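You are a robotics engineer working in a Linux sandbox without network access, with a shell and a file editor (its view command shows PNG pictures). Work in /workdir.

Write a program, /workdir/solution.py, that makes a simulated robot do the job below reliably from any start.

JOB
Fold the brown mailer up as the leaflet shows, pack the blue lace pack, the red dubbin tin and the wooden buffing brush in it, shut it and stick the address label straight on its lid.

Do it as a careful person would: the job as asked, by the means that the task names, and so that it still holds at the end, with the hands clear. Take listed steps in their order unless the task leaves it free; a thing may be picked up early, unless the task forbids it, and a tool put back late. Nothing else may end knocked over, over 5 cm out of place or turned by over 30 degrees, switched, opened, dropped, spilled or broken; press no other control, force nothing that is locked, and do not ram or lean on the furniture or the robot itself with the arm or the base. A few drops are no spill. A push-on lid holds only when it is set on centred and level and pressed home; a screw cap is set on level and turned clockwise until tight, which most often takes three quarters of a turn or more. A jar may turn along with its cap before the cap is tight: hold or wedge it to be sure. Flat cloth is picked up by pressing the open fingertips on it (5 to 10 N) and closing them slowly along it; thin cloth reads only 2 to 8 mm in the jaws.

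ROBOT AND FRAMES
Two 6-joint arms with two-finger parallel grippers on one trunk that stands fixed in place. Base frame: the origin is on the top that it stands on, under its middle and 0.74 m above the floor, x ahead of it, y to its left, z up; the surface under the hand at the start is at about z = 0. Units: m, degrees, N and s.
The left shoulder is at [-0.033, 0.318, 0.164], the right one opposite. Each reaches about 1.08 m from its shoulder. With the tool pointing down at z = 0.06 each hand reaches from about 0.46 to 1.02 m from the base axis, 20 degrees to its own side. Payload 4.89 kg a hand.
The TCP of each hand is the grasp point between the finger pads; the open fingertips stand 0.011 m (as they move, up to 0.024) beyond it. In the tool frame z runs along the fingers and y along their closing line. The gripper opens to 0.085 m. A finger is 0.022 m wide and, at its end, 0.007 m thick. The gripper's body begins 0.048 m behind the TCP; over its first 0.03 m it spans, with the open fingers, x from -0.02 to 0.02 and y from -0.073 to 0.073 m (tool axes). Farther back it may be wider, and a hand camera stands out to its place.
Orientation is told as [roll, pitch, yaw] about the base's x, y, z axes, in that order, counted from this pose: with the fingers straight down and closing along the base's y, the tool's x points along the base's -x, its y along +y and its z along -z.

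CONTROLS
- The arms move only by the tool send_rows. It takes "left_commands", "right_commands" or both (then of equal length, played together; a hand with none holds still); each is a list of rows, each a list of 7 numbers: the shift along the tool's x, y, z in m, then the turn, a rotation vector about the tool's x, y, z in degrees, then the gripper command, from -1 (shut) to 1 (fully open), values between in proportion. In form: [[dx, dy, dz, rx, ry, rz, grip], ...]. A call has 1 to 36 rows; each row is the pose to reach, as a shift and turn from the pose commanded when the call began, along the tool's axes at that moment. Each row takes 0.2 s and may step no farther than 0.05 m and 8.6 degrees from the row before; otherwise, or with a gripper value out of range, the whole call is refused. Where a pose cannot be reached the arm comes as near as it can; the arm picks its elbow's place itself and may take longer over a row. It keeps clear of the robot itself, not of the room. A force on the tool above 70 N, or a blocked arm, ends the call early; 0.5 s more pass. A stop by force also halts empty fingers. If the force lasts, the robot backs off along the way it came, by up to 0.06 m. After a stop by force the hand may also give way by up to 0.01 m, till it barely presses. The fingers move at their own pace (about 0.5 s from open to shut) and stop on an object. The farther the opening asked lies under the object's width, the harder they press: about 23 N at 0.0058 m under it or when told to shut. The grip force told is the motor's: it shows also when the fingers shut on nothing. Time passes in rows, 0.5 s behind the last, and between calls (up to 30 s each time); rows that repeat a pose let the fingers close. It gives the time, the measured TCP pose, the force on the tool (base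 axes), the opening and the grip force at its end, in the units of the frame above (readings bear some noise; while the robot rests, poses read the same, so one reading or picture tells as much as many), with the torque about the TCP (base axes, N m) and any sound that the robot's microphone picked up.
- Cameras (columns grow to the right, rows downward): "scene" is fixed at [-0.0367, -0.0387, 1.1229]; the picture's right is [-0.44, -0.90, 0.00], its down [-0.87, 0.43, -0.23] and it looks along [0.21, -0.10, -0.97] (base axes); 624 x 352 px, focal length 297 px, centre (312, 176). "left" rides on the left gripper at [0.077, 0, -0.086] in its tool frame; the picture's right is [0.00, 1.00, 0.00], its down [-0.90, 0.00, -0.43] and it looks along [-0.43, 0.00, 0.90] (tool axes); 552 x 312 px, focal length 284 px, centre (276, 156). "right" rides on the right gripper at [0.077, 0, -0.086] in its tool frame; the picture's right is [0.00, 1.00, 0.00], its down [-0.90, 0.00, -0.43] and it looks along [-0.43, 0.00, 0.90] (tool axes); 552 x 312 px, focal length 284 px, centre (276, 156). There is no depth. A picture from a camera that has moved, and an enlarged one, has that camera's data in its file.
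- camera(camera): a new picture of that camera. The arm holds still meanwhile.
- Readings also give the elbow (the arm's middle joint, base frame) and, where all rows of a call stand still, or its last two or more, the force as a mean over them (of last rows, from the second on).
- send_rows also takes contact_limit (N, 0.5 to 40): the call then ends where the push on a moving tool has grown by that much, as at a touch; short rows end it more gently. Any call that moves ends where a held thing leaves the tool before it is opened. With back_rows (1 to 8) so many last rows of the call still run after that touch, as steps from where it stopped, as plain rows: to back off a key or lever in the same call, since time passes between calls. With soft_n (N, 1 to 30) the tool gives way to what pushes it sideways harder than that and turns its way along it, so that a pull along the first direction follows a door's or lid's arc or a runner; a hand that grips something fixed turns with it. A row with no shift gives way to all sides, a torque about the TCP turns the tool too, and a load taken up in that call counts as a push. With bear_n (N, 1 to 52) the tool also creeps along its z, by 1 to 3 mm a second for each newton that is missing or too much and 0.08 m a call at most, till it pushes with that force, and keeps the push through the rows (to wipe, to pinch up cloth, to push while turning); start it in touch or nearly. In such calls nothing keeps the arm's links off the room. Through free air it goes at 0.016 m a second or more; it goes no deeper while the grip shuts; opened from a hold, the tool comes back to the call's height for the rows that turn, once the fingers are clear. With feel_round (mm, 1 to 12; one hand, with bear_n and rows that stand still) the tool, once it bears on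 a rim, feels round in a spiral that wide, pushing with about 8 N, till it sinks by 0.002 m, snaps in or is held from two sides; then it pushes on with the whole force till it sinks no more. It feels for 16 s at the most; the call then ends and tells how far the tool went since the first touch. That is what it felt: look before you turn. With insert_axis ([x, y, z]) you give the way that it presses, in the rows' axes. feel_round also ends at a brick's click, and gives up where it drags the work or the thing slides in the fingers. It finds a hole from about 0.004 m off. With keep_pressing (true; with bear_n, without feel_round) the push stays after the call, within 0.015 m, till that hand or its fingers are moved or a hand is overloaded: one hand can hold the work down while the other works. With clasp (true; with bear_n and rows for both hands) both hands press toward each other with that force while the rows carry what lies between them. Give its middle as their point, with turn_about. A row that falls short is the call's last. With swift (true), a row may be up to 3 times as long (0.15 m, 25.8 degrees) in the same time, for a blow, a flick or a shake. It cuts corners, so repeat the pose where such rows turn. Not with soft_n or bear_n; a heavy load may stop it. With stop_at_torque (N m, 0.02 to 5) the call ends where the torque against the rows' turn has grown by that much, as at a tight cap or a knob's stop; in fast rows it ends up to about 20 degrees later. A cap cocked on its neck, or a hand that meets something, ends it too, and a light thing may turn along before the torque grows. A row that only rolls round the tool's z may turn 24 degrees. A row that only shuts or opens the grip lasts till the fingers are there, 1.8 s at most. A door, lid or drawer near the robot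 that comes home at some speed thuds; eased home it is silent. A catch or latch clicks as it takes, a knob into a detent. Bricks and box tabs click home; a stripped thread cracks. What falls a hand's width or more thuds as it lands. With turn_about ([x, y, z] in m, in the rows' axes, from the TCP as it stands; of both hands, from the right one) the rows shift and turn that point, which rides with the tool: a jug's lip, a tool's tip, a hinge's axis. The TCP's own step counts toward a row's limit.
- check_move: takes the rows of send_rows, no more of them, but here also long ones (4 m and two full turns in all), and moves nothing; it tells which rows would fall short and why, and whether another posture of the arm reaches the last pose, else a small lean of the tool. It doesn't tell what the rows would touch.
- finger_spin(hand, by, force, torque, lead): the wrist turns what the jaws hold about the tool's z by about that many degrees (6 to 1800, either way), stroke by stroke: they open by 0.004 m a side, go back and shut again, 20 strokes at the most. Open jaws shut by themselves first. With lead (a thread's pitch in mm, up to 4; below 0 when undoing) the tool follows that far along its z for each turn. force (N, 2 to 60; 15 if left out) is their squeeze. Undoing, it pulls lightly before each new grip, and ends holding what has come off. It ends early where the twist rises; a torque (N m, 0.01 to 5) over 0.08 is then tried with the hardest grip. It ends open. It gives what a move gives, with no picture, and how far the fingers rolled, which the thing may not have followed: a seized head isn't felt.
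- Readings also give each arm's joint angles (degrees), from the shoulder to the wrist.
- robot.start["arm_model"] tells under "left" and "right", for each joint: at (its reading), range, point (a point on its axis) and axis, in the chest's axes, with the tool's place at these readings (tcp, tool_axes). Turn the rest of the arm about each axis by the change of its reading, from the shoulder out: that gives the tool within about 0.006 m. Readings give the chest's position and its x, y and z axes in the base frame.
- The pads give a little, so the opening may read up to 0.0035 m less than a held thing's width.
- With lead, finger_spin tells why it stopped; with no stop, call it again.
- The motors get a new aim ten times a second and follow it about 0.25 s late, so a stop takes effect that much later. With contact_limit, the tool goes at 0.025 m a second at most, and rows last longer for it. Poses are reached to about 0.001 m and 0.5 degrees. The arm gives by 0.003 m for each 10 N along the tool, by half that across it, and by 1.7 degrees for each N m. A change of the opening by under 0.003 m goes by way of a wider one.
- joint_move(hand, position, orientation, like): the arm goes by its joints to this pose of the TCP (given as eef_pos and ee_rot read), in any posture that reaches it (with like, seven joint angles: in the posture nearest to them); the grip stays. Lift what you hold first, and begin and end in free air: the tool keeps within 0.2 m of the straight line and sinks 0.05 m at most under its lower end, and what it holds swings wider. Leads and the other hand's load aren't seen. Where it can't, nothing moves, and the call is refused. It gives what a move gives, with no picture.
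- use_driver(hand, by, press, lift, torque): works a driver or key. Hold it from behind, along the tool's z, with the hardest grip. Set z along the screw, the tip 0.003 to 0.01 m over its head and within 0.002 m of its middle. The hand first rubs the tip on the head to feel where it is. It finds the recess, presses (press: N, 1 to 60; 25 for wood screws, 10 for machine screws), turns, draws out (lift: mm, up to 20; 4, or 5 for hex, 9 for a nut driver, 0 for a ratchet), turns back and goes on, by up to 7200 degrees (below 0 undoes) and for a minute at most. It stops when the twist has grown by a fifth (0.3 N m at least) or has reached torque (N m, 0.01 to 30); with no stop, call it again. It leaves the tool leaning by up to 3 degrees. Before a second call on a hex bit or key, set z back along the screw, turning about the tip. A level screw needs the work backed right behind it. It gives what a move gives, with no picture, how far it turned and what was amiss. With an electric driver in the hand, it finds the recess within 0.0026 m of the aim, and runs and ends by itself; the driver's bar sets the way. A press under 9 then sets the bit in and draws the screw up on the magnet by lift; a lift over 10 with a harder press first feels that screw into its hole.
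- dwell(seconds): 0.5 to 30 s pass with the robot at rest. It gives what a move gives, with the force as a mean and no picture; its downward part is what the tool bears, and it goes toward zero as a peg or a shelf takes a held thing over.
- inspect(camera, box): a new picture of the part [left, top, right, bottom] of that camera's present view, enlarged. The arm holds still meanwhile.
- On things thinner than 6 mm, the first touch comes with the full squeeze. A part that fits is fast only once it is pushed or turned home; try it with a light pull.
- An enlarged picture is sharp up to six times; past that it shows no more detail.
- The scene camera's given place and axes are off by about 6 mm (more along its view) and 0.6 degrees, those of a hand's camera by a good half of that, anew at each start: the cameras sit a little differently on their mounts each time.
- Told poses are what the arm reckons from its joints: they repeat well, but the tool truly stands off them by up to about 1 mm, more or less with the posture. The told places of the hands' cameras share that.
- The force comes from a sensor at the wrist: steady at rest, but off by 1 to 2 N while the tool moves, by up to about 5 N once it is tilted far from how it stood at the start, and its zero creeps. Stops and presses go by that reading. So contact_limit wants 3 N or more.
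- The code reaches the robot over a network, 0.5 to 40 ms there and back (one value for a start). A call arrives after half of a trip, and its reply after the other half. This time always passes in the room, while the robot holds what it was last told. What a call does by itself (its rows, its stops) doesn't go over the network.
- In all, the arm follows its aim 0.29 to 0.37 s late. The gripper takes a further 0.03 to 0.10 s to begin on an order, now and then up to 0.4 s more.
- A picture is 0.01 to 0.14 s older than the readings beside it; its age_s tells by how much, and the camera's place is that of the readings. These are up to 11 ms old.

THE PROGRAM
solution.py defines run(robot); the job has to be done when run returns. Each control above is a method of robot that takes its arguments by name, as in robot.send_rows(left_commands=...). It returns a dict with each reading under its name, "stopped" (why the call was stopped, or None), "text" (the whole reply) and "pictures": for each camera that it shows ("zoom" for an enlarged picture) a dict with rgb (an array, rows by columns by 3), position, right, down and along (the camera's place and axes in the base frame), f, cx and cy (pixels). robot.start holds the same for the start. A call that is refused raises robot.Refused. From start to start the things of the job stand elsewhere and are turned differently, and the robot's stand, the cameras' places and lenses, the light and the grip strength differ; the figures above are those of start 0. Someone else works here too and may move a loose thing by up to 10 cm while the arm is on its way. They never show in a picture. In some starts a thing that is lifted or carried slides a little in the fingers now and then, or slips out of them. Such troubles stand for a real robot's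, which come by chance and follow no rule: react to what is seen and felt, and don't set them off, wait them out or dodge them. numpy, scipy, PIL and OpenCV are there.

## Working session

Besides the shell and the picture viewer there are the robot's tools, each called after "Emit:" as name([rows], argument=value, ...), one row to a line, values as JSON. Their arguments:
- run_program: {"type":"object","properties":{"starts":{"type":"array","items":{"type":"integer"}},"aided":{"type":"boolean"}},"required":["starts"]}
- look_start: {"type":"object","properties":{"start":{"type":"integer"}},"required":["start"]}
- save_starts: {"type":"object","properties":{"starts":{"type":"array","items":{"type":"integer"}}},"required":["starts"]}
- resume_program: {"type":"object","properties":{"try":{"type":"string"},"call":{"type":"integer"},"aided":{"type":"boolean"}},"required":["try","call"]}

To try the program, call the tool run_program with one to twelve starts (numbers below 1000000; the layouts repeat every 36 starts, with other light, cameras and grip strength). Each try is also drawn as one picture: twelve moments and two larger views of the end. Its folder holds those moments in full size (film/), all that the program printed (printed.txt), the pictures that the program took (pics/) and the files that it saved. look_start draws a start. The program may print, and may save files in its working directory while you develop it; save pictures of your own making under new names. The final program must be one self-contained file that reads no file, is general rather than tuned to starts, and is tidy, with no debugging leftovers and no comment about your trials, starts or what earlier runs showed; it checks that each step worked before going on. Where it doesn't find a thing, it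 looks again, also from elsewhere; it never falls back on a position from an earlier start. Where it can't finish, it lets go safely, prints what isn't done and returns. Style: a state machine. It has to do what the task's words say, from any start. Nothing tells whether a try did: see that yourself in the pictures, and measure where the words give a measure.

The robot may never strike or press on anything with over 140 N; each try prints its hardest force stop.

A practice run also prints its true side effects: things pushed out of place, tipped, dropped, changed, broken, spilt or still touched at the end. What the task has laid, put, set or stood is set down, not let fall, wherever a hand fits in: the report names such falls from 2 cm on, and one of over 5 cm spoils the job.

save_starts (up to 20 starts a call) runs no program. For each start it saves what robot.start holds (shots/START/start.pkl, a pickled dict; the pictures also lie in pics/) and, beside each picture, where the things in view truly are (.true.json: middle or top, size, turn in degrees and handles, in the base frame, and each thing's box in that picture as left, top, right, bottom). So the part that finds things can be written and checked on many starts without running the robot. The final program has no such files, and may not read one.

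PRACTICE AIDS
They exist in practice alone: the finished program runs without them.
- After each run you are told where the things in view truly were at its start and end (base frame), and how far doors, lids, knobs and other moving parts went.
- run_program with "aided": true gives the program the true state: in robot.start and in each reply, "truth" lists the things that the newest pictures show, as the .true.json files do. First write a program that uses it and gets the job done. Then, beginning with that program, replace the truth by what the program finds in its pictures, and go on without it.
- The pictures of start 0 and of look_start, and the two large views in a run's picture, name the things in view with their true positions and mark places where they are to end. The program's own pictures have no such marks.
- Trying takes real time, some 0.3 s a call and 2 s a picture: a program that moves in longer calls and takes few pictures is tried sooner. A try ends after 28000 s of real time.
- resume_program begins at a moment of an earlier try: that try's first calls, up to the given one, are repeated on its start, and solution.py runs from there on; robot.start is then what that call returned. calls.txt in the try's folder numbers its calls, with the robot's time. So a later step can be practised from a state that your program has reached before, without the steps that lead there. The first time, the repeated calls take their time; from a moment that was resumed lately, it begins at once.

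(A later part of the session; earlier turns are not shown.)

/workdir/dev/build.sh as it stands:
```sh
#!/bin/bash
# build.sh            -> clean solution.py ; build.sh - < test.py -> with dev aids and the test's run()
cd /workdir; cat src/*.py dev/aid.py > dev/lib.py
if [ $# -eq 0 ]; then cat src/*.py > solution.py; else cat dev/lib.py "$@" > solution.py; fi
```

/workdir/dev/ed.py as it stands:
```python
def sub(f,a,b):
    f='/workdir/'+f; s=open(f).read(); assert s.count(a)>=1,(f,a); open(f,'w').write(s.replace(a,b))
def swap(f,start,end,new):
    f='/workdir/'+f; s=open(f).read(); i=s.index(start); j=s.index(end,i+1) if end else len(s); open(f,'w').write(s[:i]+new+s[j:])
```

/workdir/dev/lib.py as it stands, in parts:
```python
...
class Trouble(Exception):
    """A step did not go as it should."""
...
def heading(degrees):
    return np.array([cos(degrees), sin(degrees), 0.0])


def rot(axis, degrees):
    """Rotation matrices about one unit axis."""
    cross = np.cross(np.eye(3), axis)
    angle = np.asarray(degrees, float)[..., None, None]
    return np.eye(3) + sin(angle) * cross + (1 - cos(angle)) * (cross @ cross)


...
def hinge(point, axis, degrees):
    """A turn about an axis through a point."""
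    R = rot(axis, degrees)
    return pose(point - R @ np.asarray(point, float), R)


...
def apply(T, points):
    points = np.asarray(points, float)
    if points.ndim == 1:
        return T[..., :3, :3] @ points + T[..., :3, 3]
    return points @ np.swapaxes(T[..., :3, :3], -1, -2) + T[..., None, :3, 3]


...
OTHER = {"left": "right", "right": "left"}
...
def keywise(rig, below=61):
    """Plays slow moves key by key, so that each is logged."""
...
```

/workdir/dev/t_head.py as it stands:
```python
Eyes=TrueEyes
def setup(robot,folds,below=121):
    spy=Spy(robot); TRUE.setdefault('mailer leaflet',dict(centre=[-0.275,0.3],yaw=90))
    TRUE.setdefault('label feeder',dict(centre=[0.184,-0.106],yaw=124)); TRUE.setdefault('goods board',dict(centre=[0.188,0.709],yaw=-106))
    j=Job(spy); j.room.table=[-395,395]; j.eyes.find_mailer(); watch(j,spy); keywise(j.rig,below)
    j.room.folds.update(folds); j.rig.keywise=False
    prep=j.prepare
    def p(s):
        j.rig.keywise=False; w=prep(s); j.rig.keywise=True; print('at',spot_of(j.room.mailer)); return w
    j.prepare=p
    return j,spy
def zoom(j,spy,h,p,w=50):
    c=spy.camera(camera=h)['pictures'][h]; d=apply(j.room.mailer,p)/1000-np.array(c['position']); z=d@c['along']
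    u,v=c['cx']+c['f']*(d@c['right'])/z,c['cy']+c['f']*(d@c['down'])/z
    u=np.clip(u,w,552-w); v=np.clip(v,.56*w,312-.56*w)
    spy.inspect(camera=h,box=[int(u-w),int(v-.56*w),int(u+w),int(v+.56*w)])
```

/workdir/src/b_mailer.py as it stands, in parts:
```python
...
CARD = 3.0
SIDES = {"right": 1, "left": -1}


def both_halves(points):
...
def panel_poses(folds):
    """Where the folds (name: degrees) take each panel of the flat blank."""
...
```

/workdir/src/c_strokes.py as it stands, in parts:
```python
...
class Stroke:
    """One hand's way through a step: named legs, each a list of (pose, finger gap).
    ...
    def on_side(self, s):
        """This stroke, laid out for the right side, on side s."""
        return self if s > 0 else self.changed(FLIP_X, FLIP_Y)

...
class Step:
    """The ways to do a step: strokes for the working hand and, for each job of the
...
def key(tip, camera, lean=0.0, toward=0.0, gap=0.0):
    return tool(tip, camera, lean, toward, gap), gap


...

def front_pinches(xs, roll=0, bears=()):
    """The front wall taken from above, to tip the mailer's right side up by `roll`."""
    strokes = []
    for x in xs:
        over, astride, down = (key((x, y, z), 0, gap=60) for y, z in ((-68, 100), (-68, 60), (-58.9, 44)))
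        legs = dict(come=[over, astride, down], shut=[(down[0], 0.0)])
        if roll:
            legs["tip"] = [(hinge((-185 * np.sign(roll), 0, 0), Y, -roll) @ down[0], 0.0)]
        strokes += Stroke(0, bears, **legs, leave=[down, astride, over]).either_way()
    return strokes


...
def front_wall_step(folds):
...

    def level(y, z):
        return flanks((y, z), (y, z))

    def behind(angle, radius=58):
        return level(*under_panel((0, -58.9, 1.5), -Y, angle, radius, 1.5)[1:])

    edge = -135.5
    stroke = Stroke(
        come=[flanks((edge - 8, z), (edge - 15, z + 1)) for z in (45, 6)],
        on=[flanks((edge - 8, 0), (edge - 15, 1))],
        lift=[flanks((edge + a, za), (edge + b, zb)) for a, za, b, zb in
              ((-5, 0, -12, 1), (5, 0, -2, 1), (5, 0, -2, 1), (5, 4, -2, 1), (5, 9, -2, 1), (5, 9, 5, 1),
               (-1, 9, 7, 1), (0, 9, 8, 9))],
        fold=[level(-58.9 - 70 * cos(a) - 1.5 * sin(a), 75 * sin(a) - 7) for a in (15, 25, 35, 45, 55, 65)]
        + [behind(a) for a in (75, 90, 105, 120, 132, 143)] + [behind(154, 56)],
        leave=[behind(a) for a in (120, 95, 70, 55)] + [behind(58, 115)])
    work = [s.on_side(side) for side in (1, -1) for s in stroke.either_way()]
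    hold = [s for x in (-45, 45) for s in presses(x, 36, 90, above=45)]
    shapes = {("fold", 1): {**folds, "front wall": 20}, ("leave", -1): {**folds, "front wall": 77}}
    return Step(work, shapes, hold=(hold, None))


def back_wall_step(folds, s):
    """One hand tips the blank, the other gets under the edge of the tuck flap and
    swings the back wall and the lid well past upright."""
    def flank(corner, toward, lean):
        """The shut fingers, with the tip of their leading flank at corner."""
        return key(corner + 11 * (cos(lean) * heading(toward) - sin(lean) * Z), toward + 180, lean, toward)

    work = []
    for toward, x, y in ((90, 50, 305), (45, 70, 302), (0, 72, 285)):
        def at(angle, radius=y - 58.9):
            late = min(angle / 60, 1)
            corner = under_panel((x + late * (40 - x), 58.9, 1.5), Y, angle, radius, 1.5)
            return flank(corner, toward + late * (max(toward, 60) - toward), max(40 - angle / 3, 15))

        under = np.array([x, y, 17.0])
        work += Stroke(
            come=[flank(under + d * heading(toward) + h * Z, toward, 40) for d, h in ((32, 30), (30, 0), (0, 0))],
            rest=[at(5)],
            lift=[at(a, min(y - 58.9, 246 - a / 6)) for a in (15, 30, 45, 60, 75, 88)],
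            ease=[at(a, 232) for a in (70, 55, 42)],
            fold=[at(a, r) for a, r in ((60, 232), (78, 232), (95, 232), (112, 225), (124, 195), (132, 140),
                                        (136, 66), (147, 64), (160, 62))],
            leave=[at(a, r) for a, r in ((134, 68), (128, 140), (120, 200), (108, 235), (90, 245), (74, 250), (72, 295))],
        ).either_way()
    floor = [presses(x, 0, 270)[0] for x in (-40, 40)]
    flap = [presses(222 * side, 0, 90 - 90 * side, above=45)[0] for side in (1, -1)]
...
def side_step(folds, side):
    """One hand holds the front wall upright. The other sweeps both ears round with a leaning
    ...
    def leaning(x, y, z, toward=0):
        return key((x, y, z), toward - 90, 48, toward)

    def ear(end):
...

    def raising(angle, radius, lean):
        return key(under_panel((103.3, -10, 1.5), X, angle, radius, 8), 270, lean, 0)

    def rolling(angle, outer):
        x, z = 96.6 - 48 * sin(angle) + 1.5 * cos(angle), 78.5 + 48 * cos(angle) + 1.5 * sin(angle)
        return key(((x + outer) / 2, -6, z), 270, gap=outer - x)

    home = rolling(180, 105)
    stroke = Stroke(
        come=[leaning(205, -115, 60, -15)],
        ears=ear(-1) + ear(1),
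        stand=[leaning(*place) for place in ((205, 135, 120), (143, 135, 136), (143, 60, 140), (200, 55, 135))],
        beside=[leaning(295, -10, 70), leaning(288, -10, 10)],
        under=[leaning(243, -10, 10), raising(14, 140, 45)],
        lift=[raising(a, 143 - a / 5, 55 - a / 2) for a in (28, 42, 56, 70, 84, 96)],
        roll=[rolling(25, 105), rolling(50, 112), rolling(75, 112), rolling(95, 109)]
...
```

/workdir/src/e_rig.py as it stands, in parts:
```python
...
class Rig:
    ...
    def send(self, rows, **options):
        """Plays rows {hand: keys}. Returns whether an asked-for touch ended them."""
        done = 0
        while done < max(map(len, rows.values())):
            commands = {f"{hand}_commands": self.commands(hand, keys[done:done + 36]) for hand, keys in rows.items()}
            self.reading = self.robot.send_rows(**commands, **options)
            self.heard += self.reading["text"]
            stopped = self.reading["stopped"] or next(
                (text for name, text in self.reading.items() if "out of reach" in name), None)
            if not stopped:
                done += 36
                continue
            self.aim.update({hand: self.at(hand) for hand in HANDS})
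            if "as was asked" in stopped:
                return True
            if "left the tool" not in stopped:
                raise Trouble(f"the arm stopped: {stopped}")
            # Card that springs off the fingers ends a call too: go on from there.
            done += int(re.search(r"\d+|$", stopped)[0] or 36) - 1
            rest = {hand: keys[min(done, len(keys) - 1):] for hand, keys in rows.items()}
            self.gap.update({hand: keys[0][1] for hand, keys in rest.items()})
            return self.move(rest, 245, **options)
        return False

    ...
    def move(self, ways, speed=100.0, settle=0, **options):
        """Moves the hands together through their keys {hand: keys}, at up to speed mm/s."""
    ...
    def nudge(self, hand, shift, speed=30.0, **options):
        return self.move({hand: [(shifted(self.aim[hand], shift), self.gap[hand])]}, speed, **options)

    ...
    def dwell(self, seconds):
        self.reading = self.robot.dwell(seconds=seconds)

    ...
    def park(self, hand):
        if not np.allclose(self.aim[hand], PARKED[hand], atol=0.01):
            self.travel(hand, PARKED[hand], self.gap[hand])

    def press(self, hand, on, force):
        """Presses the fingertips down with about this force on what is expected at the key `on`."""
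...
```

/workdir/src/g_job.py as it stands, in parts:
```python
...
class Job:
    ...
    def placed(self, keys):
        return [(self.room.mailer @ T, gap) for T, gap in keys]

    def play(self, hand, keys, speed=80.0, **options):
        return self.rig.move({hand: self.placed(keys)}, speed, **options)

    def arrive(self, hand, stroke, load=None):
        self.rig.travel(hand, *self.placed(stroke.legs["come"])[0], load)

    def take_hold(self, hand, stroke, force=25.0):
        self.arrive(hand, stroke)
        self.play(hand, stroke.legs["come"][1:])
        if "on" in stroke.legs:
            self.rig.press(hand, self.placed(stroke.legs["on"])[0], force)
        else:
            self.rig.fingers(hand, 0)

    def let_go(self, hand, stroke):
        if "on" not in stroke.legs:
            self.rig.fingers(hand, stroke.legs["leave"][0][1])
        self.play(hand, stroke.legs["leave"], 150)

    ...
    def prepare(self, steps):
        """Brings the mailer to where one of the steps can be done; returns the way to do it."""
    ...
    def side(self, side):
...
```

Emit:
resume_program(try="035_start1", call=120, aided=true)

```text
start 1: the program ran to its end; ended at 254 s after 17 calls; force stops 0; side effects: none; picture: runs/044_start1/film.png
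truly, at the start (base frame, m): brown mailer middle [0.246, 0.246, 0.002], turned 89.0 degrees; blue lace pack middle [0.102, 0.734, 0.018], turned -110.0 degrees; brown mailer inside top [0.242, 0.246, 0.003], turned 89.0 degrees; red dubbin tin middle [0.187, 0.704, 0.018], turned -114.0 degrees; wooden buffing brush middle [0.275, 0.684, 0.019], turned -103.0 degrees; address label middle [0.214, -0.086, 0.075], turned 124.0 degrees; brown mailer left front ear middle [0.34, 0.118, 0.002], turned to -0.0 degrees (shut 90.0, open 0.0); brown mailer left inner wall middle [0.242, 0.021, 0.002], turned to 0.0 degrees (shut 90.0, open 0.0); goods board middle [0.188, 0.709, 0.005], turned -106.0 degrees; brown mailer left wall top middle [0.243, 0.062, 0.002], turned to 0.0 degrees (shut 90.0, open 0.0); brown mailer left outer wall middle [0.244, 0.104, 0.002], turned to -0.0 degrees (shut 90.0, open 0.0); brown mailer front wall middle [0.344, 0.244, 0.002], turned to 0.0 degrees (shut 90.0, open 0.0); label feeder middle [0.184, -0.106, 0.038], turned 124.0 degrees; brown mailer left back ear middle [0.148, 0.121, 0.002], turned to 0.0 degrees (shut 90.0, open 0.0); brown mailer right front ear middle [0.345, 0.371, 0.002], turned to -0.0 degrees (shut 90.0, open 0.0); brown mailer right inner wall middle [0.25, 0.471, 0.002], turned to 0.0 degrees (shut 90.0, open 0.0)
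truly, at the end (base frame, m): brown mailer middle [0.321, 0.191, 0.002], turned -41.0 degrees; blue lace pack middle [0.102, 0.734, 0.018], turned -110.0 degrees; brown mailer inside top [0.324, 0.194, 0.003], turned -41.0 degrees; red dubbin tin middle [0.187, 0.704, 0.018], turned -114.0 degrees; wooden buffing brush middle [0.275, 0.684, 0.019], turned -103.0 degrees; address label middle [0.214, -0.086, 0.075], turned 124.0 degrees; brown mailer right wall top middle [0.397, 0.126, 0.079], turned to 87.6 degrees (shut 90.0, open 0.0); brown mailer left front ear middle [0.187, 0.229, 0.039], turned to -0.7 degrees (shut 90.0, open 0.0); brown mailer front wall middle [0.283, 0.146, 0.04], turned to 89.7 degrees (shut 90.0, open 0.0); brown mailer right lid wing middle [0.46, 0.166, 0.135], turned to 0.9 degrees (shut 90.0, open 0.0); brown mailer right inner wall middle [0.394, 0.128, 0.041], turned to 91.9 degrees (shut 90.0, open 0.0); brown mailer right outer wall middle [0.4, 0.123, 0.04], turned to 89.6 degrees (shut 90.0, open 0.0); brown mailer right front ear middle [0.376, 0.101, 0.039], turned to 89.5 degrees (shut 90.0, open 0.0); brown mailer left outer wall middle [0.214, 0.284, 0.002], turned to 0.3 degrees (shut 90.0, open 0.0); brown mailer lid middle [0.369, 0.246, 0.135], turned to 0.7 degrees (shut 90.0, open 0.0); brown mailer back wall middle [0.363, 0.239, 0.04], turned to 84.0 degrees (shut 90.0, open 0.0)
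truly, parts that move: brown mailer left front ear turns from 90 (shut) to 0 (open) degrees: -0 at the start, -0.7 to -0 on the way, -0.7 at the end; brown mailer left inner wall turns from 90 (shut) to 0 (open) degrees: 0 at the start, 0 to 0 on the way, 0 at the end; brown mailer left wall top turns from 90 (shut) to 0 (open) degrees: 0 at the start, 0 to 0 on the way, 0 at the end; brown mailer left outer wall turns from 90 (shut) to 0 (open) degrees: -0 at the start, -0 to 0.3 on the way, 0.3 at the end; brown mailer front wall turns from 90 (shut) to 0 (open) degrees: 0 at the start, 0 to 89.9 on the way, 89.7 at the end; brown mailer left back ear turns from 90 (shut) to 0 (open) degrees: 0 at the start, -13.7 to 0 on the way, -13.6 at the end; brown mailer right front ear turns from 90 (shut) to 0 (open) degrees: -0 at the start, -0 to 89.8 on the way, 89.5 at the end; brown mailer right inner wall turns from 90 (shut) to 0 (open) degrees: 0 at the start, 0 to 113.7 on the way, 91.9 at the end
1 [100.2  -6.   30.6] [-1.9  0.6  0.2] g12.5 bw82.5 fw89.9 rfe89.6 riw111.6 row90.0 rwt67.1 {}
2 [100.5  -5.5  13.2] [-1.4  0.4  0.8] g12.5 bw82.5 fw89.9 rfe89.7 riw113.7 row90.1 rwt66.0 {}
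3 [100.7  -5.3   9.1] [-3.2 -0.8  7.4] g12.5 bw82.6 fw89.9 rfe89.6 riw110.1 row90.0 rwt69.7 {}
4 [99.7 -4.4  9. ] [-2.7 -1.2  8.7] g9.7 bw82.7 fw89.8 rfe89.8 riw108.6 row90.2 rwt71.4 {}
5 [99.8 -4.4  8.9] [-4.7 -1.  10.7] g9.7 bw82.7 fw89.8 rfe89.8 riw107.8 row90.2 rwt72.3 {}
6 [99.6 -4.3  8.2] [-5.5 -2.2 14.4] g9.7 bw82.9 fw89.8 rfe89.7 riw104.5 row90.1 rwt75.7 {}
7 [99.8 -4.2  7.7] [-5.3 -3.7 19. ] g9.2 bw83.1 fw89.8 rfe89.6 riw100.4 row90.0 rwt79.8 {'heard': 'click, click'}
8 [99.8 -4.2  7.6] [-4.8 -1.5 21.7] g9.2 bw83.3 fw89.8 rfe89.6 riw100.3 row90.0 rwt79.9 {}
9 [99.8 -4.1  7.2] [-4.4 -2.6 25.1] g9.2 bw83.4 fw89.8 rfe89.6 riw97.1 row90.1 rwt83.2 {}
10 [99.8 -3.8  7.2] [-4.  -4.7 30.5] g9.2 bw83.7 fw89.7 rfe89.6 riw94.6 row90.0 rwt85.8 {}
11 [99.7 -3.6  7. ] [-3.9 -6.5 34.9] g9.2 bw83.8 fw89.7 rfe89.6 riw92.3 row90.0 rwt88.0 {}
12 [99.8 -3.3  6.9] [-3.9 -7.8 37.6] g9.2 bw84.0 fw89.7 rfe89.6 riw91.5 row90.1 rwt88.8 {}
13 [99.1 -3.4  7.7] [-0.1 -0.5  0.4] g14.4 bw84.0 fw89.7 rfe89.6 riw91.5 row89.9 rwt87.9 {}
14 [100.6  -6.   10.9] [-1.2  0.3 -0.8] g14.4 bw84.0 fw89.7 rfe89.5 riw91.9 row89.7 rwt87.6 {}
15 [100.7  -5.9  10.9] [-0.1  0.3 -0.5] g35.1 bw84.0 fw89.7 rfe89.5 riw91.9 row89.6 rwt87.6 {}
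16 [100.7  -5.9  11. ] [-0.1  0.2 -0.6] g35.1 bw84.0 fw89.7 rfe89.5 riw91.9 row89.6 rwt87.6 {}
17 [100.8  -6.1 108.4] [-0.5  0.5 -0.6] g35.1 bw84.0 fw89.7 rfe89.5 riw91.9 row89.6 rwt87.6 {}
```

```bash
cd /workdir
cat dev/ed.py; python3 - <<'E'
import sys; sys.path.insert(0,'dev')
import re
p='src/c_strokes.py'; s=open(p).read()
s=s.replace('''def front_pinches(xs, roll=0, bears=()):
    """The front wall taken from above, to tip the mailer's right side up by `roll`."""''','''def front_pinches(xs, roll=0, bears=(), heel=185):
    """The front wall taken from above, to tip the mailer's right side up by `roll`
    about a line that lies `heel` from its middle."""''')
s=s.replace("hinge((-185 * np.sign(roll), 0, 0)","hinge((-heel * np.sign(roll), 0, 0)")
a=s.index("    home = rolling(180, 105)")
s=s[:a]+'''    stroke = Stroke(
        come=[leaning(205, -115, 60, -15)],
        ears=ear(-1) + ear(1),
        stand=[leaning(*place) for place in ((205, 135, 120), (143, 135, 136), (143, 60, 140), (200, 55, 135))],
        beside=[leaning(295, -10, 70), leaning(288, -10, 10)],
        under=[leaning(243, -10, 10), raising(14, 140, 45)],
        lift=[raising(a, 143 - a / 5, 55 - a / 2) for a in (28, 42, 56, 70, 84, 96)],
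        roll=[rolling(25, 105), rolling(50, 112), rolling(75, 112), rolling(95, 109)]
        + [rolling(a, 106) for a in (115, 135, 150, 165, 178)] + [key((100, -6, 14), 270, gap=12.5)],
        on=[key((100, -6, 9.5), 270, gap=12.5)],
        leave=[key((100, -6, z), 270, gap=35) for z in (14, 110)],
        bears=(90, 0, 0))
    s = SIDES[side]
    shapes = {("lift", k): {**folds, f"{side} outer wall": a} for k, a in ((0, 20), (2, 56), (5, 90))}
    if f"{OTHER[side]} outer wall" in folds:
        stroke.legs["stand"] = []
        hold = front_pinches((-40 * s, -65 * s), 9 * s, [(-95 * s, 0, 0)], heel=105)
    else:
        hold = front_pinches((-40 * s, -65 * s), 7 * s, [(-200 * s, 0, 0)])
    return Step([stroke.on_side(s)], shapes, tip=(hold, None))


def wing_step(folds, side):
    """One finger sweeps a wing round, and the other backs the lid for the last of the way."""
    def fingers(x, front, back):
        return key((x, (front + back) / 2, 143), 180, 65, 0, back - front)

    def at(angle, back):
        x, y, _ = (92.3, 59, 0) + 45 * heading(-angle) + 1.5 * heading(90 - angle)
        return fingers(x + 4.6, y - 7 * (angle < 90), back)

    stroke = Stroke(
        come=[fingers(195, 95, 125)],
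        fold=[fingers(142, 90, 120), at(0, 95), at(30, 85), at(60, 80), at(90, 78), at(115, 74), at(135, 68),
              at(151, 60.5)],
        leave=[at(120, 78), at(85, 80), fingers(135, 15, 80)])
    s = SIDES[side]
    shapes = {("leave", -1): {**folds, f"{side} lid wing": 90}}
    return Step([stroke.on_side(s)], shapes, hold=(front_pinches((-30 * s, -55 * s)), None))


def shut_step(folds):
    """The fingers' flanks lay the lid down, crease the tuck flap over the front wall's edge,
    lift it in behind that wall, and then press the lid home."""
    def at(lid, tuck, depth=43.0, lean=15.0, off=0.0):
        flap = panel_poses({"back wall": 90, "lid": lid, "tuck flap": tuck})["tuck flap"]
        across = rot(X, lean) @ Y * (11 if lid + tuck < 90 + lean else -11)
        return key(apply(flap, (30, 250.5 + depth, -off)) + across, 270, lean, 270, gap=40)

    def over(lid, off=0.0):
        return key(apply(panel_poses({"back wall": 90, "lid": lid})["lid"], (30, 236, -off)) - 11 * Y * (lid < 90),
                   270, 15 * (lid < 80), 270, gap=40)

    stroke = Stroke(
        come=[at(-20, 0, 95, 0)],
        lay=[at(-18, 0, 52, 0)] + [at(a, 0, 52 + a / 9, 0) for a in (0, 20, 40, 60, 75, 87)],
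        crease=[at(88, 12, lean=0), at(88, 32, lean=0), at(85, 61, lean=5), at(80, 78, lean=10)],
        tuck=[at(*angles) for angles in ((75, 86), (65, 95), (55, 101), (49, 105), (49, 114), (56, 113), (62, 107))],
        close=[at(62, 100, off=15), at(62, 100, -12, off=15), over(60, 14), over(65), over(75), over(84)],
        on=[over(90)],
        leave=[over(90, 50)])
    shapes = {("lay", -1): {**folds, "lid": 90}, ("leave", -1): {**folds, "lid": 90, "tuck flap": 90}}
    return [Step([stroke.on_side(s)], shapes, hold=([rim_press().on_side(-s)], None)) for s in (1, -1)]


def rim_press():
    """Fingertips pressed on the top of a side wall, clear of the lid's way."""
    over, near, on = (key((x, -5, z), 0, 28, 0, gap=70) for x, z in ((135, 125), (108, 88), (108, 78.5)))
    return Stroke(0, (90, 0, 0), come=[over, near], on=[on], leave=[near, over])
'''
open(p,'w').write(s)
p='src/g_job.py'; s=open(p).read()
a=s.index("        rig.fingers(hand, 0)\n        self.let_go(hand, way[\"work\"])")
s=s[:a]+'''        self.latch(hand, way["work"])
        self.room.folds.update({f"{side} {name}": 90 for name in SIDE_PANELS})
        rig.park(hand)
        self.let_go(helper, way["tip"])

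    def latch(self, hand, stroke):
        """With the palm on the wall's top, the fingers bring the tabs over their slots."""
        rig = self.rig
        rig.heard = ""
        rig.press(hand, self.placed(stroke.legs["on"])[0], 7)
        rig.fingers(hand, 8.5)
        rig.nudge(hand, -15 * Z, 15, settle=1)
        rig.move({hand: [(rig.at(hand), 8.5)]})
        rig.fingers(hand, 35)
        self.play(hand, stroke.legs["leave"], 150)
        print("heard", rig.heard)

    def wing(self, side):
        rig = self.rig
        hand, way = self.prepare([wing_step(self.room.folds, side)])
        legs, helper = way["work"].legs, OTHER[hand]
        rig.park(hand)
        self.take_hold(helper, way["hold"])
        self.arrive(hand, way["work"])
        self.play(hand, legs["fold"], 70)
        rig.dwell(4)
        self.play(hand, legs["leave"], 100)
        self.room.folds[f"{side} lid wing"] = 90
        rig.park(hand)
        self.let_go(helper, way["hold"])

    def shut(self):
        rig = self.rig
        hand, way = self.prepare(shut_step(self.room.folds))
        legs, helper = way["work"].legs, OTHER[hand]
        rig.park(hand)
        self.take_hold(helper, way["hold"])
        self.arrive(hand, way["work"])
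        for name, speed in (("lay", 100), ("crease", 40), ("tuck", 40), ("close", 60)):
            self.play(hand, legs[name], speed)
        rig.press(hand, self.placed(legs["on"])[0], 10)
        self.let_go(hand, way["work"])
        self.room.folds.update({"lid": 90, "tuck flap": 90})
        rig.park(hand)
        self.let_go(helper, way["hold"])
'''
open(p,'w').write(s)
p='src/b_mailer.py'; s=open(p).read()
s=s.replace('''SIDES = {"right": 1, "left": -1}
''','''SIDES = {"right": 1, "left": -1}
SIDE_PANELS = ("front ear", "back ear", "outer wall", "wall top", "inner wall")
''')
open(p,'w').write(s)
p='src/e_rig.py'; s=open(p).read()
s=s.replace('self.heard += self.reading["text"]','self.heard += self.reading.get("heard", "")')
open(p,'w').write(s)
E
dev/build.sh dev/t_head.py - <<'E'
def run(robot):
    j,spy=setup(robot,{'front wall':90,'back wall':84},below=41); rig=j.rig; rig.gap={'left':0,'right':0}
    st=side_step(j.room.folds,'right')
    j.play('right',[key((100,-6,31),270,gap=12.5)],20,settle=2)
    j.play('right',st.work[0].legs['roll'][-1:],40)
    j.latch('right',st.work[0])
    j.room.folds.update({f"right {name}": 90 for name in SIDE_PANELS})
    rig.park('right'); rig.fingers('left',50); rig.nudge('left',60*Z,150)
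    j.side('left')
    print('calls',spy.calls)
E
```

```text
def sub(f,a,b):
    f='/workdir/'+f; s=open(f).read(); assert s.count(a)>=1,(f,a); open(f,'w').write(s.replace(a,b))
def swap(f,start,end,new):
    f='/workdir/'+f; s=open(f).read(); i=s.index(start); j=s.index(end,i+1) if end else len(s); open(f,'w').write(s[:i]+new+s[j:])
```

Emit:
resume_program(try="035_start1", call=120, aided=true)

```text
start 1: the program ran to its end; ended at 331 s after 51 calls; force stops 0; side effects: none; picture: runs/045_start1/film.png
truly, at the start (base frame, m): brown mailer middle [0.246, 0.246, 0.002], turned 89.0 degrees; blue lace pack middle [0.102, 0.734, 0.018], turned -110.0 degrees; brown mailer inside top [0.242, 0.246, 0.003], turned 89.0 degrees; red dubbin tin middle [0.187, 0.704, 0.018], turned -114.0 degrees; wooden buffing brush middle [0.275, 0.684, 0.019], turned -103.0 degrees; address label middle [0.214, -0.086, 0.075], turned 124.0 degrees; brown mailer left front ear middle [0.34, 0.118, 0.002], turned to -0.0 degrees (shut 90.0, open 0.0); brown mailer left inner wall middle [0.242, 0.021, 0.002], turned to 0.0 degrees (shut 90.0, open 0.0); goods board middle [0.188, 0.709, 0.005], turned -106.0 degrees; brown mailer left wall top middle [0.243, 0.062, 0.002], turned to 0.0 degrees (shut 90.0, open 0.0); brown mailer left outer wall middle [0.244, 0.104, 0.002], turned to -0.0 degrees (shut 90.0, open 0.0); brown mailer front wall middle [0.344, 0.244, 0.002], turned to 0.0 degrees (shut 90.0, open 0.0); label feeder middle [0.184, -0.106, 0.038], turned 124.0 degrees; brown mailer left back ear middle [0.148, 0.121, 0.002], turned to 0.0 degrees (shut 90.0, open 0.0); brown mailer right front ear middle [0.345, 0.371, 0.002],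 turned to -0.0 degrees (shut 90.0, open 0.0); brown mailer right inner wall middle [0.25, 0.471, 0.002], turned to 0.0 degrees (shut 90.0, open 0.0)
truly, at the end (base frame, m): brown mailer middle [0.306, 0.132, 0.002], turned -125.0 degrees; blue lace pack middle [0.102, 0.734, 0.018], turned -110.0 degrees; brown mailer inside top [0.309, 0.13, 0.003], turned -125.0 degrees; red dubbin tin middle [0.187, 0.704, 0.018], turned -114.0 degrees; address label middle [0.214, -0.086, 0.075], turned 124.0 degrees; brown mailer right wall top middle [0.248, 0.05, 0.079], turned to 81.4 degrees (shut 90.0, open 0.0); brown mailer right front ear middle [0.222, 0.069, 0.039], turned to 89.5 degrees (shut 90.0, open 0.0); brown mailer front wall middle [0.257, 0.166, 0.04], turned to 89.7 degrees (shut 90.0, open 0.0); brown mailer right inner wall middle [0.251, 0.053, 0.042], turned to 98.0 degrees (shut 90.0, open 0.0); brown mailer right outer wall middle [0.246, 0.047, 0.04], turned to 89.7 degrees (shut 90.0, open 0.0); brown mailer right back ear middle [0.278, 0.029, 0.041], turned to 89.5 degrees (shut 90.0, open 0.0); brown mailer right lid wing middle [0.296, -0.008, 0.135], turned to 0.8 degrees (shut 90.0, open 0.0); brown mailer lid middle [0.365, 0.09, 0.135], turned to 0.3 degrees (shut 90.0, open 0.0); brown mailer back wall middle [0.357, 0.096, 0.04], turned to 84.1 degrees (shut 90.0, open 0.0); brown mailer left wall top middle [0.363, 0.214, 0.08], turned to 69.2 degrees (shut 90.0, open 0.0); brown mailer left front ear middle [0.336, 0.233, 0.039], turned to 89.6 degrees (shut 90.0, open 0.0)
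truly, parts that move: brown mailer left front ear turns from 90 (shut) to 0 (open) degrees: -0 at the start, -0.7 to 90 on the way, 89.6 at the end; brown mailer left inner wall turns from 90 (shut) to 0 (open) degrees: 0 at the start, 0 to 109.8 on the way, 109.7 at the end; brown mailer left wall top turns from 90 (shut) to 0 (open) degrees: 0 at the start, 0 to 90.2 on the way, 69.2 at the end; brown mailer left outer wall turns from 90 (shut) to 0 (open) degrees: -0 at the start, -0 to 90.3 on the way, 89.9 at the end; brown mailer front wall turns from 90 (shut) to 0 (open) degrees: 0 at the start, 0 to 89.9 on the way, 89.7 at the end; brown mailer left back ear turns from 90 (shut) to 0 (open) degrees: 0 at the start, -13.7 to 90 on the way, 89.6 at the end; brown mailer right front ear turns from 90 (shut) to 0 (open) degrees: -0 at the start, -0 to 90 on the way, 89.5 at the end; brown mailer right inner wall turns from 90 (shut) to 0 (open) degrees: 0 at the start, 0 to 114 on the way, 98 at the end
#1 t233 r[101,-5,30] F[-2,0,0] g12 bw=82 fw=90 lbe=-14 rfe=90 riw=112 row=90 rwt=67
#2 t234 r[101,-6,13] F[-1,0,1] g12 riw=114
#3 t235 r[100,-5,9] F[-1,-1,5] g12 riw=111 rwt=69
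#4 t236 r[101,-5,9] F[-3,-1,6] g12
#5 t238 r[100,-5,9] F[-3,-1,8] g10
#6 t240 r[100,-4,7] F[-4,-7,37] g9 riw=99 rwt=82 SOUND heard click, click
#7 t241 r[100,-4,8] F[-4,-2,4] g9
#8 t243 r[99,-4,10] F[1,0,0] g35
#9 t245 r[101,-6,109] F[0,0,0] g35
heard click, click
#11 t250 l[-66,-60,42] F[0,0,1] g50
#12 t251 l[-65,-60,102] F[0,0,0] g50
#15 t267 r[61,-58,43] F[0,0,0] g60
#16 t269 r[61,-58,38] F[-1,0,0] g3 dM[0,1,0,0]
#17 t272 r[-28,-123,38] F[0,1,2] g3 dM[26,-56,-84,0]
#18 t274 r[60,-58,43] F[0,0,-1] g60 dM[-3,2,0,0]
#19 t275 r[59,-68,98] F[0,0,-1] g60
at [ 304.  132. -125.]
#20 t276 dM[0,0,0,0]
#21 t278 r[65,-58,43] F[0,-1,0] g60
#22 t279 r[65,-58,37] F[-1,0,0] g3 dM[0,1,0,0]
#24 t289 l[-145,72,18] F[1,3,0] g0 lbe=4
#25 t294 l[-185,-1,39] F[0,2,1] g0 lbe=82 lfe=87
#26 t296 l[-288,-11,9] F[0,2,1] g0
#27 t297 r[71,-58,43] F[-1,-1,0] g3 dM[2,1,0,9]
#28 t298 l[-241,-11,27] F[0,2,0] g0
#29 t299 r[65,-58,37] F[1,-1,1] g3 liw=7 low=13 lwt=8 dM[0,1,0,0]
#30 t302 l[-99,-10,125] F[-1,1,0] g0 lfe=90 low=90
#31 t303 l[-92,-6,123] F[-2,0,1] g27 liw=14 lwt=24
#32 t304 l[-86,-7,111] F[0,0,3] g52 lwt=44
#33 t306 l[-82,-7,93] F[0,0,3] g62 lbe=90 liw=12 lwt=66
#34 t307 l[-79,-7,77] F[-1,0,2] g62 lwt=82
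#35 t308 l[-79,-7,60] F[0,0,3] g54 liw=26 lwt=88
#36 t309 l[-83,-7,46] F[1,0,3] g44 liw=44
#37 t310 l[-88,-6,38] F[1,0,3] g35 liw=58 lwt=90
#38 t312 l[-94,-7,33] F[1,0,2] g24 liw=74
#39 t313 l[-98,-7,33] F[8,-1,7] g18 liw=89 lwt=80 dM[-2,2,0,0]
#40 t315 l[-100,-7,17] F[1,0,1] g15 liw=108 lwt=69
#41 t316 l[-100,-5,15] F[1,0,1] g12
#42 t317 l[-99,-5,9] F[1,-1,4] g13
#43 t318 l[-99,-5,9] F[1,-1,7] g13
#44 t320 l[-100,-5,8] F[-1,-1,6] g11 liw=110
#45 t322 l[-100,-5,8] F[2,-9,48] g11
#46 t322 l[-100,-5,8] F[0,0,2] g11
#47 t324 l[-100,-5,10] F[0,0,2] g35
#48 t325 l[-100,-6,111] F[0,0,0] g35
heard 
#49 t328 bw=84
#50 t329 r[64,-58,43] F[0,-1,0] g61
#51 t330 r[65,-67,100] F[0,0,0] g61
calls 51
```

```bash
cd /workdir && python3 - <<'E'
import sys; sys.path.insert(0,'dev')
from ed import *
swap('src/g_job.py','    def latch(self','    def wing(self','''    def latch(self, hand, stroke):
        """The fingers bring the tabs over their slots, and the palm presses them home."""
        rig = self.rig
        rig.heard = ""
        astride = self.placed(stroke.legs["leave"])[0][0]
        for gap in (8.0, 7.0, 6.0):
            rig.fingers(hand, gap)
            rig.nudge(hand, -22 * Z, 20, settle=6)
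            rig.move({hand: [(rig.at(hand), gap)]})
            rig.fingers(hand, 14)
            rig.move({hand: [(astride, 14)]})
            if "click" in rig.heard:
                break
        rig.fingers(hand, 35)
        self.play(hand, stroke.legs["leave"], 150)
        if "click" not in rig.heard:
            raise Trouble("the tabs did not click")

''')
sub('src/c_strokes.py','''        on=[key((100, -6, 9.5), 270, gap=12.5)],
''','')
E
dev/build.sh dev/t_head.py - <<'E'
def run(robot):
    j,spy=setup(robot,{'front wall':90,'back wall':84},below=21); rig=j.rig; rig.gap={'left':0,'right':0}
    st=side_step(j.room.folds,'right')
    j.play('right',[key((100,-6,31),270,gap=12.5)],20,settle=2)
    j.play('right',st.work[0].legs['roll'][-1:],40)
    j.latch('right',st.work[0])
    j.room.folds.update({f"right {name}": 90 for name in SIDE_PANELS})
    rig.park('right'); rig.fingers('left',50); rig.nudge('left',60*Z,150)
    j.side('left')
    print('calls',spy.calls)
    keywise(rig,101)
    j.wing('left'); j.wing('right')
    print('calls',spy.calls)
    j.shut()
E
```

```text
(no output)
```

Emit:
resume_program(try="035_start1", call=120, aided=true)

```text
start 1: the program crashed; ended at 418 s after 94 calls; force stops 0; side effects: none; picture: runs/046_start1/film.png
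truly, at the start (base frame, m): brown mailer middle [0.246, 0.246, 0.002], turned 89.0 degrees; blue lace pack middle [0.102, 0.734, 0.018], turned -110.0 degrees; brown mailer inside top [0.242, 0.246, 0.003], turned 89.0 degrees; red dubbin tin middle [0.187, 0.704, 0.018], turned -114.0 degrees; wooden buffing brush middle [0.275, 0.684, 0.019], turned -103.0 degrees; address label middle [0.214, -0.086, 0.075], turned 124.0 degrees; brown mailer left front ear middle [0.34, 0.118, 0.002], turned to -0.0 degrees (shut 90.0, open 0.0); brown mailer left inner wall middle [0.242, 0.021, 0.002], turned to 0.0 degrees (shut 90.0, open 0.0); goods board middle [0.188, 0.709, 0.005], turned -106.0 degrees; brown mailer left wall top middle [0.243, 0.062, 0.002], turned to 0.0 degrees (shut 90.0, open 0.0); brown mailer left outer wall middle [0.244, 0.104, 0.002], turned to -0.0 degrees (shut 90.0, open 0.0); brown mailer front wall middle [0.344, 0.244, 0.002], turned to 0.0 degrees (shut 90.0, open 0.0); label feeder middle [0.184, -0.106, 0.038], turned 124.0 degrees; brown mailer left back ear middle [0.148, 0.121, 0.002], turned to 0.0 degrees (shut 90.0, open 0.0); brown mailer right front ear middle [0.345, 0.371, 0.002], turned to -0.0 degrees (shut 90.0, open 0.0); brown mailer right inner wall middle [0.25, 0.471, 0.002], turned to 0.0 degrees (shut 90.0, open 0.0)
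truly, at the end (base frame, m): brown mailer middle [0.745, -0.045, -0.643], turned -74.0 degrees; blue lace pack middle [0.102, 0.734, 0.018], turned -110.0 degrees; brown mailer inside top [0.744, -0.046, -0.647], turned -74.0 degrees; red dubbin tin middle [0.187, 0.704, 0.018], turned -114.0 degrees; wooden buffing brush middle [0.275, 0.684, 0.019], turned -103.0 degrees; address label middle [0.214, -0.086, 0.075], turned 124.0 degrees; label feeder middle [0.184, -0.106, 0.038], turned 124.0 degrees
truly, parts that move: brown mailer left front ear turns from 90 (shut) to 0 (open) degrees: -0 at the start, -0.7 to 90 on the way, 89.5 at the end; brown mailer left inner wall turns from 90 (shut) to 0 (open) degrees: 0 at the start, 0 to 110.8 on the way, 91.1 at the end; brown mailer left wall top turns from 90 (shut) to 0 (open) degrees: 0 at the start, 0 to 89.7 on the way, 88.4 at the end; brown mailer left outer wall turns from 90 (shut) to 0 (open) degrees: -0 at the start, -0 to 90.3 on the way, 89.7 at the end; brown mailer front wall turns from 90 (shut) to 0 (open) degrees: 0 at the start, 0 to 91 on the way, 90 at the end; brown mailer left back ear turns from 90 (shut) to 0 (open) degrees: 0 at the start, -13.7 to 89.6 on the way, 89.5 at the end; brown mailer right front ear turns from 90 (shut) to 0 (open) degrees: -0 at the start, -0 to 89.7 on the way, 89.5 at the end; brown mailer right inner wall turns from 90 (shut) to 0 (open) degrees: 0 at the start, 0 to 114 on the way, 98.3 at the end
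75,144] F[-1,5,0] g42 bw=89 llw=12 l=5 dM[0,0,1,0]
#55 t343 l[-137,58,144] F[-1,5,0] g54 bw=91 llw=28
#56 t344 l[-121,47,143] F[-2,4,0] g66 llw=56
#57 t345 l[-100,46,144] F[-1,4,0] g66 llw=85 l=2
#58 t346 l[-80,46,143] F[-1,3,0] g57 llw=112
#59 t347 l[-67,47,143] F[-2,3,0] g42 llw=129 l=-1 dM[2,1,-1,0]
#60 t348 l[-59,48,144] F[-2,4,0] g24 llw=148
#62 t354 l[-76,48,144] F[0,3,0] g59 llw=116
#63 t355 l[-103,44,144] F[0,3,1] g73 llw=85
#64 t356 l[-136,47,144] F[1,3,0] g66
#66 t361 r[55,-59,44] F[-1,0,0] g60
#67 t362 r[55,-68,100] F[-1,0,0] g60
#68 t370 dM[0,0,0,0]
#69 t371 r[59,-59,44] F[0,0,0] g60
#70 t373 r[60,-59,39] F[0,0,0] g3
#71 t375 r[84,-12,39] F[0,-1,0] g3 dM[1,1,36,0]
#72 t376 r[60,-59,44] F[0,0,-1] g61 dM[1,0,0,0]
#73 t378 r[60,-68,101] F[0,0,-1] g61
at [305. 130. -89.]
#75 t386 llw=89 l=76 tf=9 dM[-13,74,10,1]
#76 t387 l[-30,-67,61] F[0,1,1] g61 l=39 rlw=-8 rwt=89 tf=3 dM[7,205,-1,30]
#77 t388 l[-30,-58,45] F[0,0,1] g61 dM[183,437,15,130] SOUND heard thud
#78 t390 l[-30,-58,39] F[0,0,1] g0
#80 t395 r[142,105,143] F[0,0,1] g30
#81 t396 r[142,74,144] F[-1,1,1] g41
#82 t398 r[137,58,143] F[0,1,1] g54
#83 t399 r[121,47,143] F[0,0,1] g66
#84 t400 r[99,46,143] F[0,0,1] g66
#85 t401 r[79,46,143] F[0,1,1] g56
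#86 t402 r[66,47,143] F[0,0,1] g42
#87 t404 r[58,48,143] F[0,0,1] g24
#89 t410 r[76,49,143] F[-1,0,2] g59
#90 t411 r[102,44,143] F[-1,0,1] g73
#91 t412 r[135,48,143] F[-1,0,1] g65
#93 t417 l[-30,-58,45] F[0,0,1] g61
#94 t418 l[-30,-68,100] F[-1,0,0] g61
calls 94
Traceback (most recent call last):
  File "solution.py", line 1208, in run
    j.shut()
    ~~~~~~^^
  File "solution.py", line 1080, in shut
    hand, way = self.prepare(shut_step(self.room.folds))
                ~~~~~~~~~~~~^^^^^^^^^^^^^^^^^^^^^^^^^^^^
  File "solution.py", line 1187, in p
    j.rig.keywise=False; w=prep(s); j.rig.keywise=True; print('at',spot_of(j.room.mailer)); return w
                           ~~~~^^^
  File "solution.py", line 975, in prepare
    hauls, way = plan_step(self.room, steps, self.grips(), 1e9 if attempt else 500)
                 ~~~~~~~~~^^^^^^^^^^^^^^^^^^^^^^^^^^^^^^^^^^^^^^^^^^^^^^^^^^^^^^^^^
  File "solution.py", line 755, in plan_step
    raise Trouble("there is no room for the hands")
<run_path>.Trouble: there is no room for the hands
```

```bash
cd /workdir && sed -n '1,12p;26,62p' runs/046_start1/printed.txt | cut -c1-150; sed -n '186,198p' runs/046_start1/calls.txt | cut -c1-200
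```

```text
#1 t233 r[101,-5,30] F[-2,0,0] g12 bw=82 fw=90 lbe=-14 rfe=90 riw=112 row=90 rwt=67
#2 t234 r[101,-6,13] F[-1,0,1] g12 riw=114
#3 t236 r[100,-6,13] F[-4,0,0] g9
#4 t239 r[100,-4,7] F[-4,-10,35] g9 riw=98 rwt=82 SOUND heard click, click
#5 t240 r[100,-4,7] F[-5,-2,3] g9
#6 t242 r[100,-4,8] F[0,0,1] g14
#7 t243 r[101,-6,11] F[-1,0,-1] g14
#8 t244 r[101,-6,13] F[0,0,0] g35
#9 t246 r[101,-6,109] F[0,0,-1] g35
#11 t251 l[-65,-60,42] F[0,0,1] g50
#12 t252 l[-65,-60,102] F[0,0,0] g50
#15 t268 r[61,-59,42] F[0,0,0] g60
#29 t300 r[64,-58,37] F[1,0,0] g3 liw=6 low=13 lwt=7 dM[0,1,0,0]
#30 t303 l[-99,-11,125] F[-1,1,1] g0 lfe=90 low=90
#31 t308 l[-96,-5,26] F[15,-1,38] g21 lbe=89 liw=83 lwt=85 dM[-1,2,0,0]
#32 t310 l[-96,-5,26] F[14,-1,38] g20
#33 t311 l[-99,-6,9] F[0,0,1] g12 liw=109 lwt=69
#34 t313 l[-100,-5,8] F[3,-10,45] g11
#35 t314 l[-100,-5,8] F[0,0,2] g11
#36 t315 l[-100,-5,9] F[1,-1,2] g14
#37 t316 l[-100,-5,13] F[0,0,0] g14
#38 t317 l[-100,-5,13] F[-2,0,0] g9 liw=111
#39 t320 l[-100,-4,6] F[2,-5,44] g10 liw=91 lwt=90 SOUND heard click, click
#40 t321 l[-100,-4,7] F[0,0,2] g10
#41 t322 l[-100,-5,7] F[0,-1,2] g14
#42 t323 l[-100,-6,13] F[0,0,1] g14
#43 t324 l[-100,-6,15] F[0,0,0] g35
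#44 t326 l[-100,-6,110] F[-1,0,0] g35
#45 t328 bw=84
#46 t330 r[64,-58,42] F[0,0,0] g60
#47 t331 r[64,-68,100] F[-1,0,-1] g60
calls 47
at [ 305.  132. -125.]
#48 t332 dM[0,0,0,0]
#49 t333 r[55,-68,60] F[0,0,0] g60
#50 t334 r[55,-59,44] F[0,0,1] g60
#51 t336 r[55,-59,39] F[-1,0,1] g3 dM[0,1,0,0]
#53 t340 l[-142,105,144] F[0,4,0] g30
#54 t342 l[-142,75,144] F[-1,5,0] g42 bw=89 llw=12 l=5 dM[0,0,1,0]
#55 t343 l[-137,58,144] F[-1,5,0] g54 bw=91 llw=28
#56 t344 l[-121,47,143] F[-2,4,0] g66 llw=56
#57 t345 l[-100,46,144] F[-1,4,0] g66 llw=85 l=2
#58 t346 l[-80,46,143] F[-1,3,0] g57 llw=112
#59 t347 l[-67,47,143] F[-2,3,0] g42 llw=129 l=-1 dM[2,1,-1,0]
#60 t348 l[-59,48,144] F[-2,4,0] g24 llw=148
#62 t354 l[-76,48,144] F[0,3,0] g59 llw=116
#63 t355 l[-103,44,144] F[0,3,1] g73 llw=85
#64 t356 l[-136,47,144] F[1,3,0] g66
#66 t361 r[55,-59,44] F[-1,0,0] g60
186 360.8 s send_rows
187 362.2 s send_rows
188 369.6 s send_rows
189 371.3 s send_rows
190 372.9 s send_rows
191 374.8 s send_rows
192 376.2 s send_rows
193 377.6 s send_rows
194 381.8 s send_rows
195 385.8 s send_rows
196 387.1 s send_rows
197 388.1 s send_rows
198 389.6 s send_rows
```

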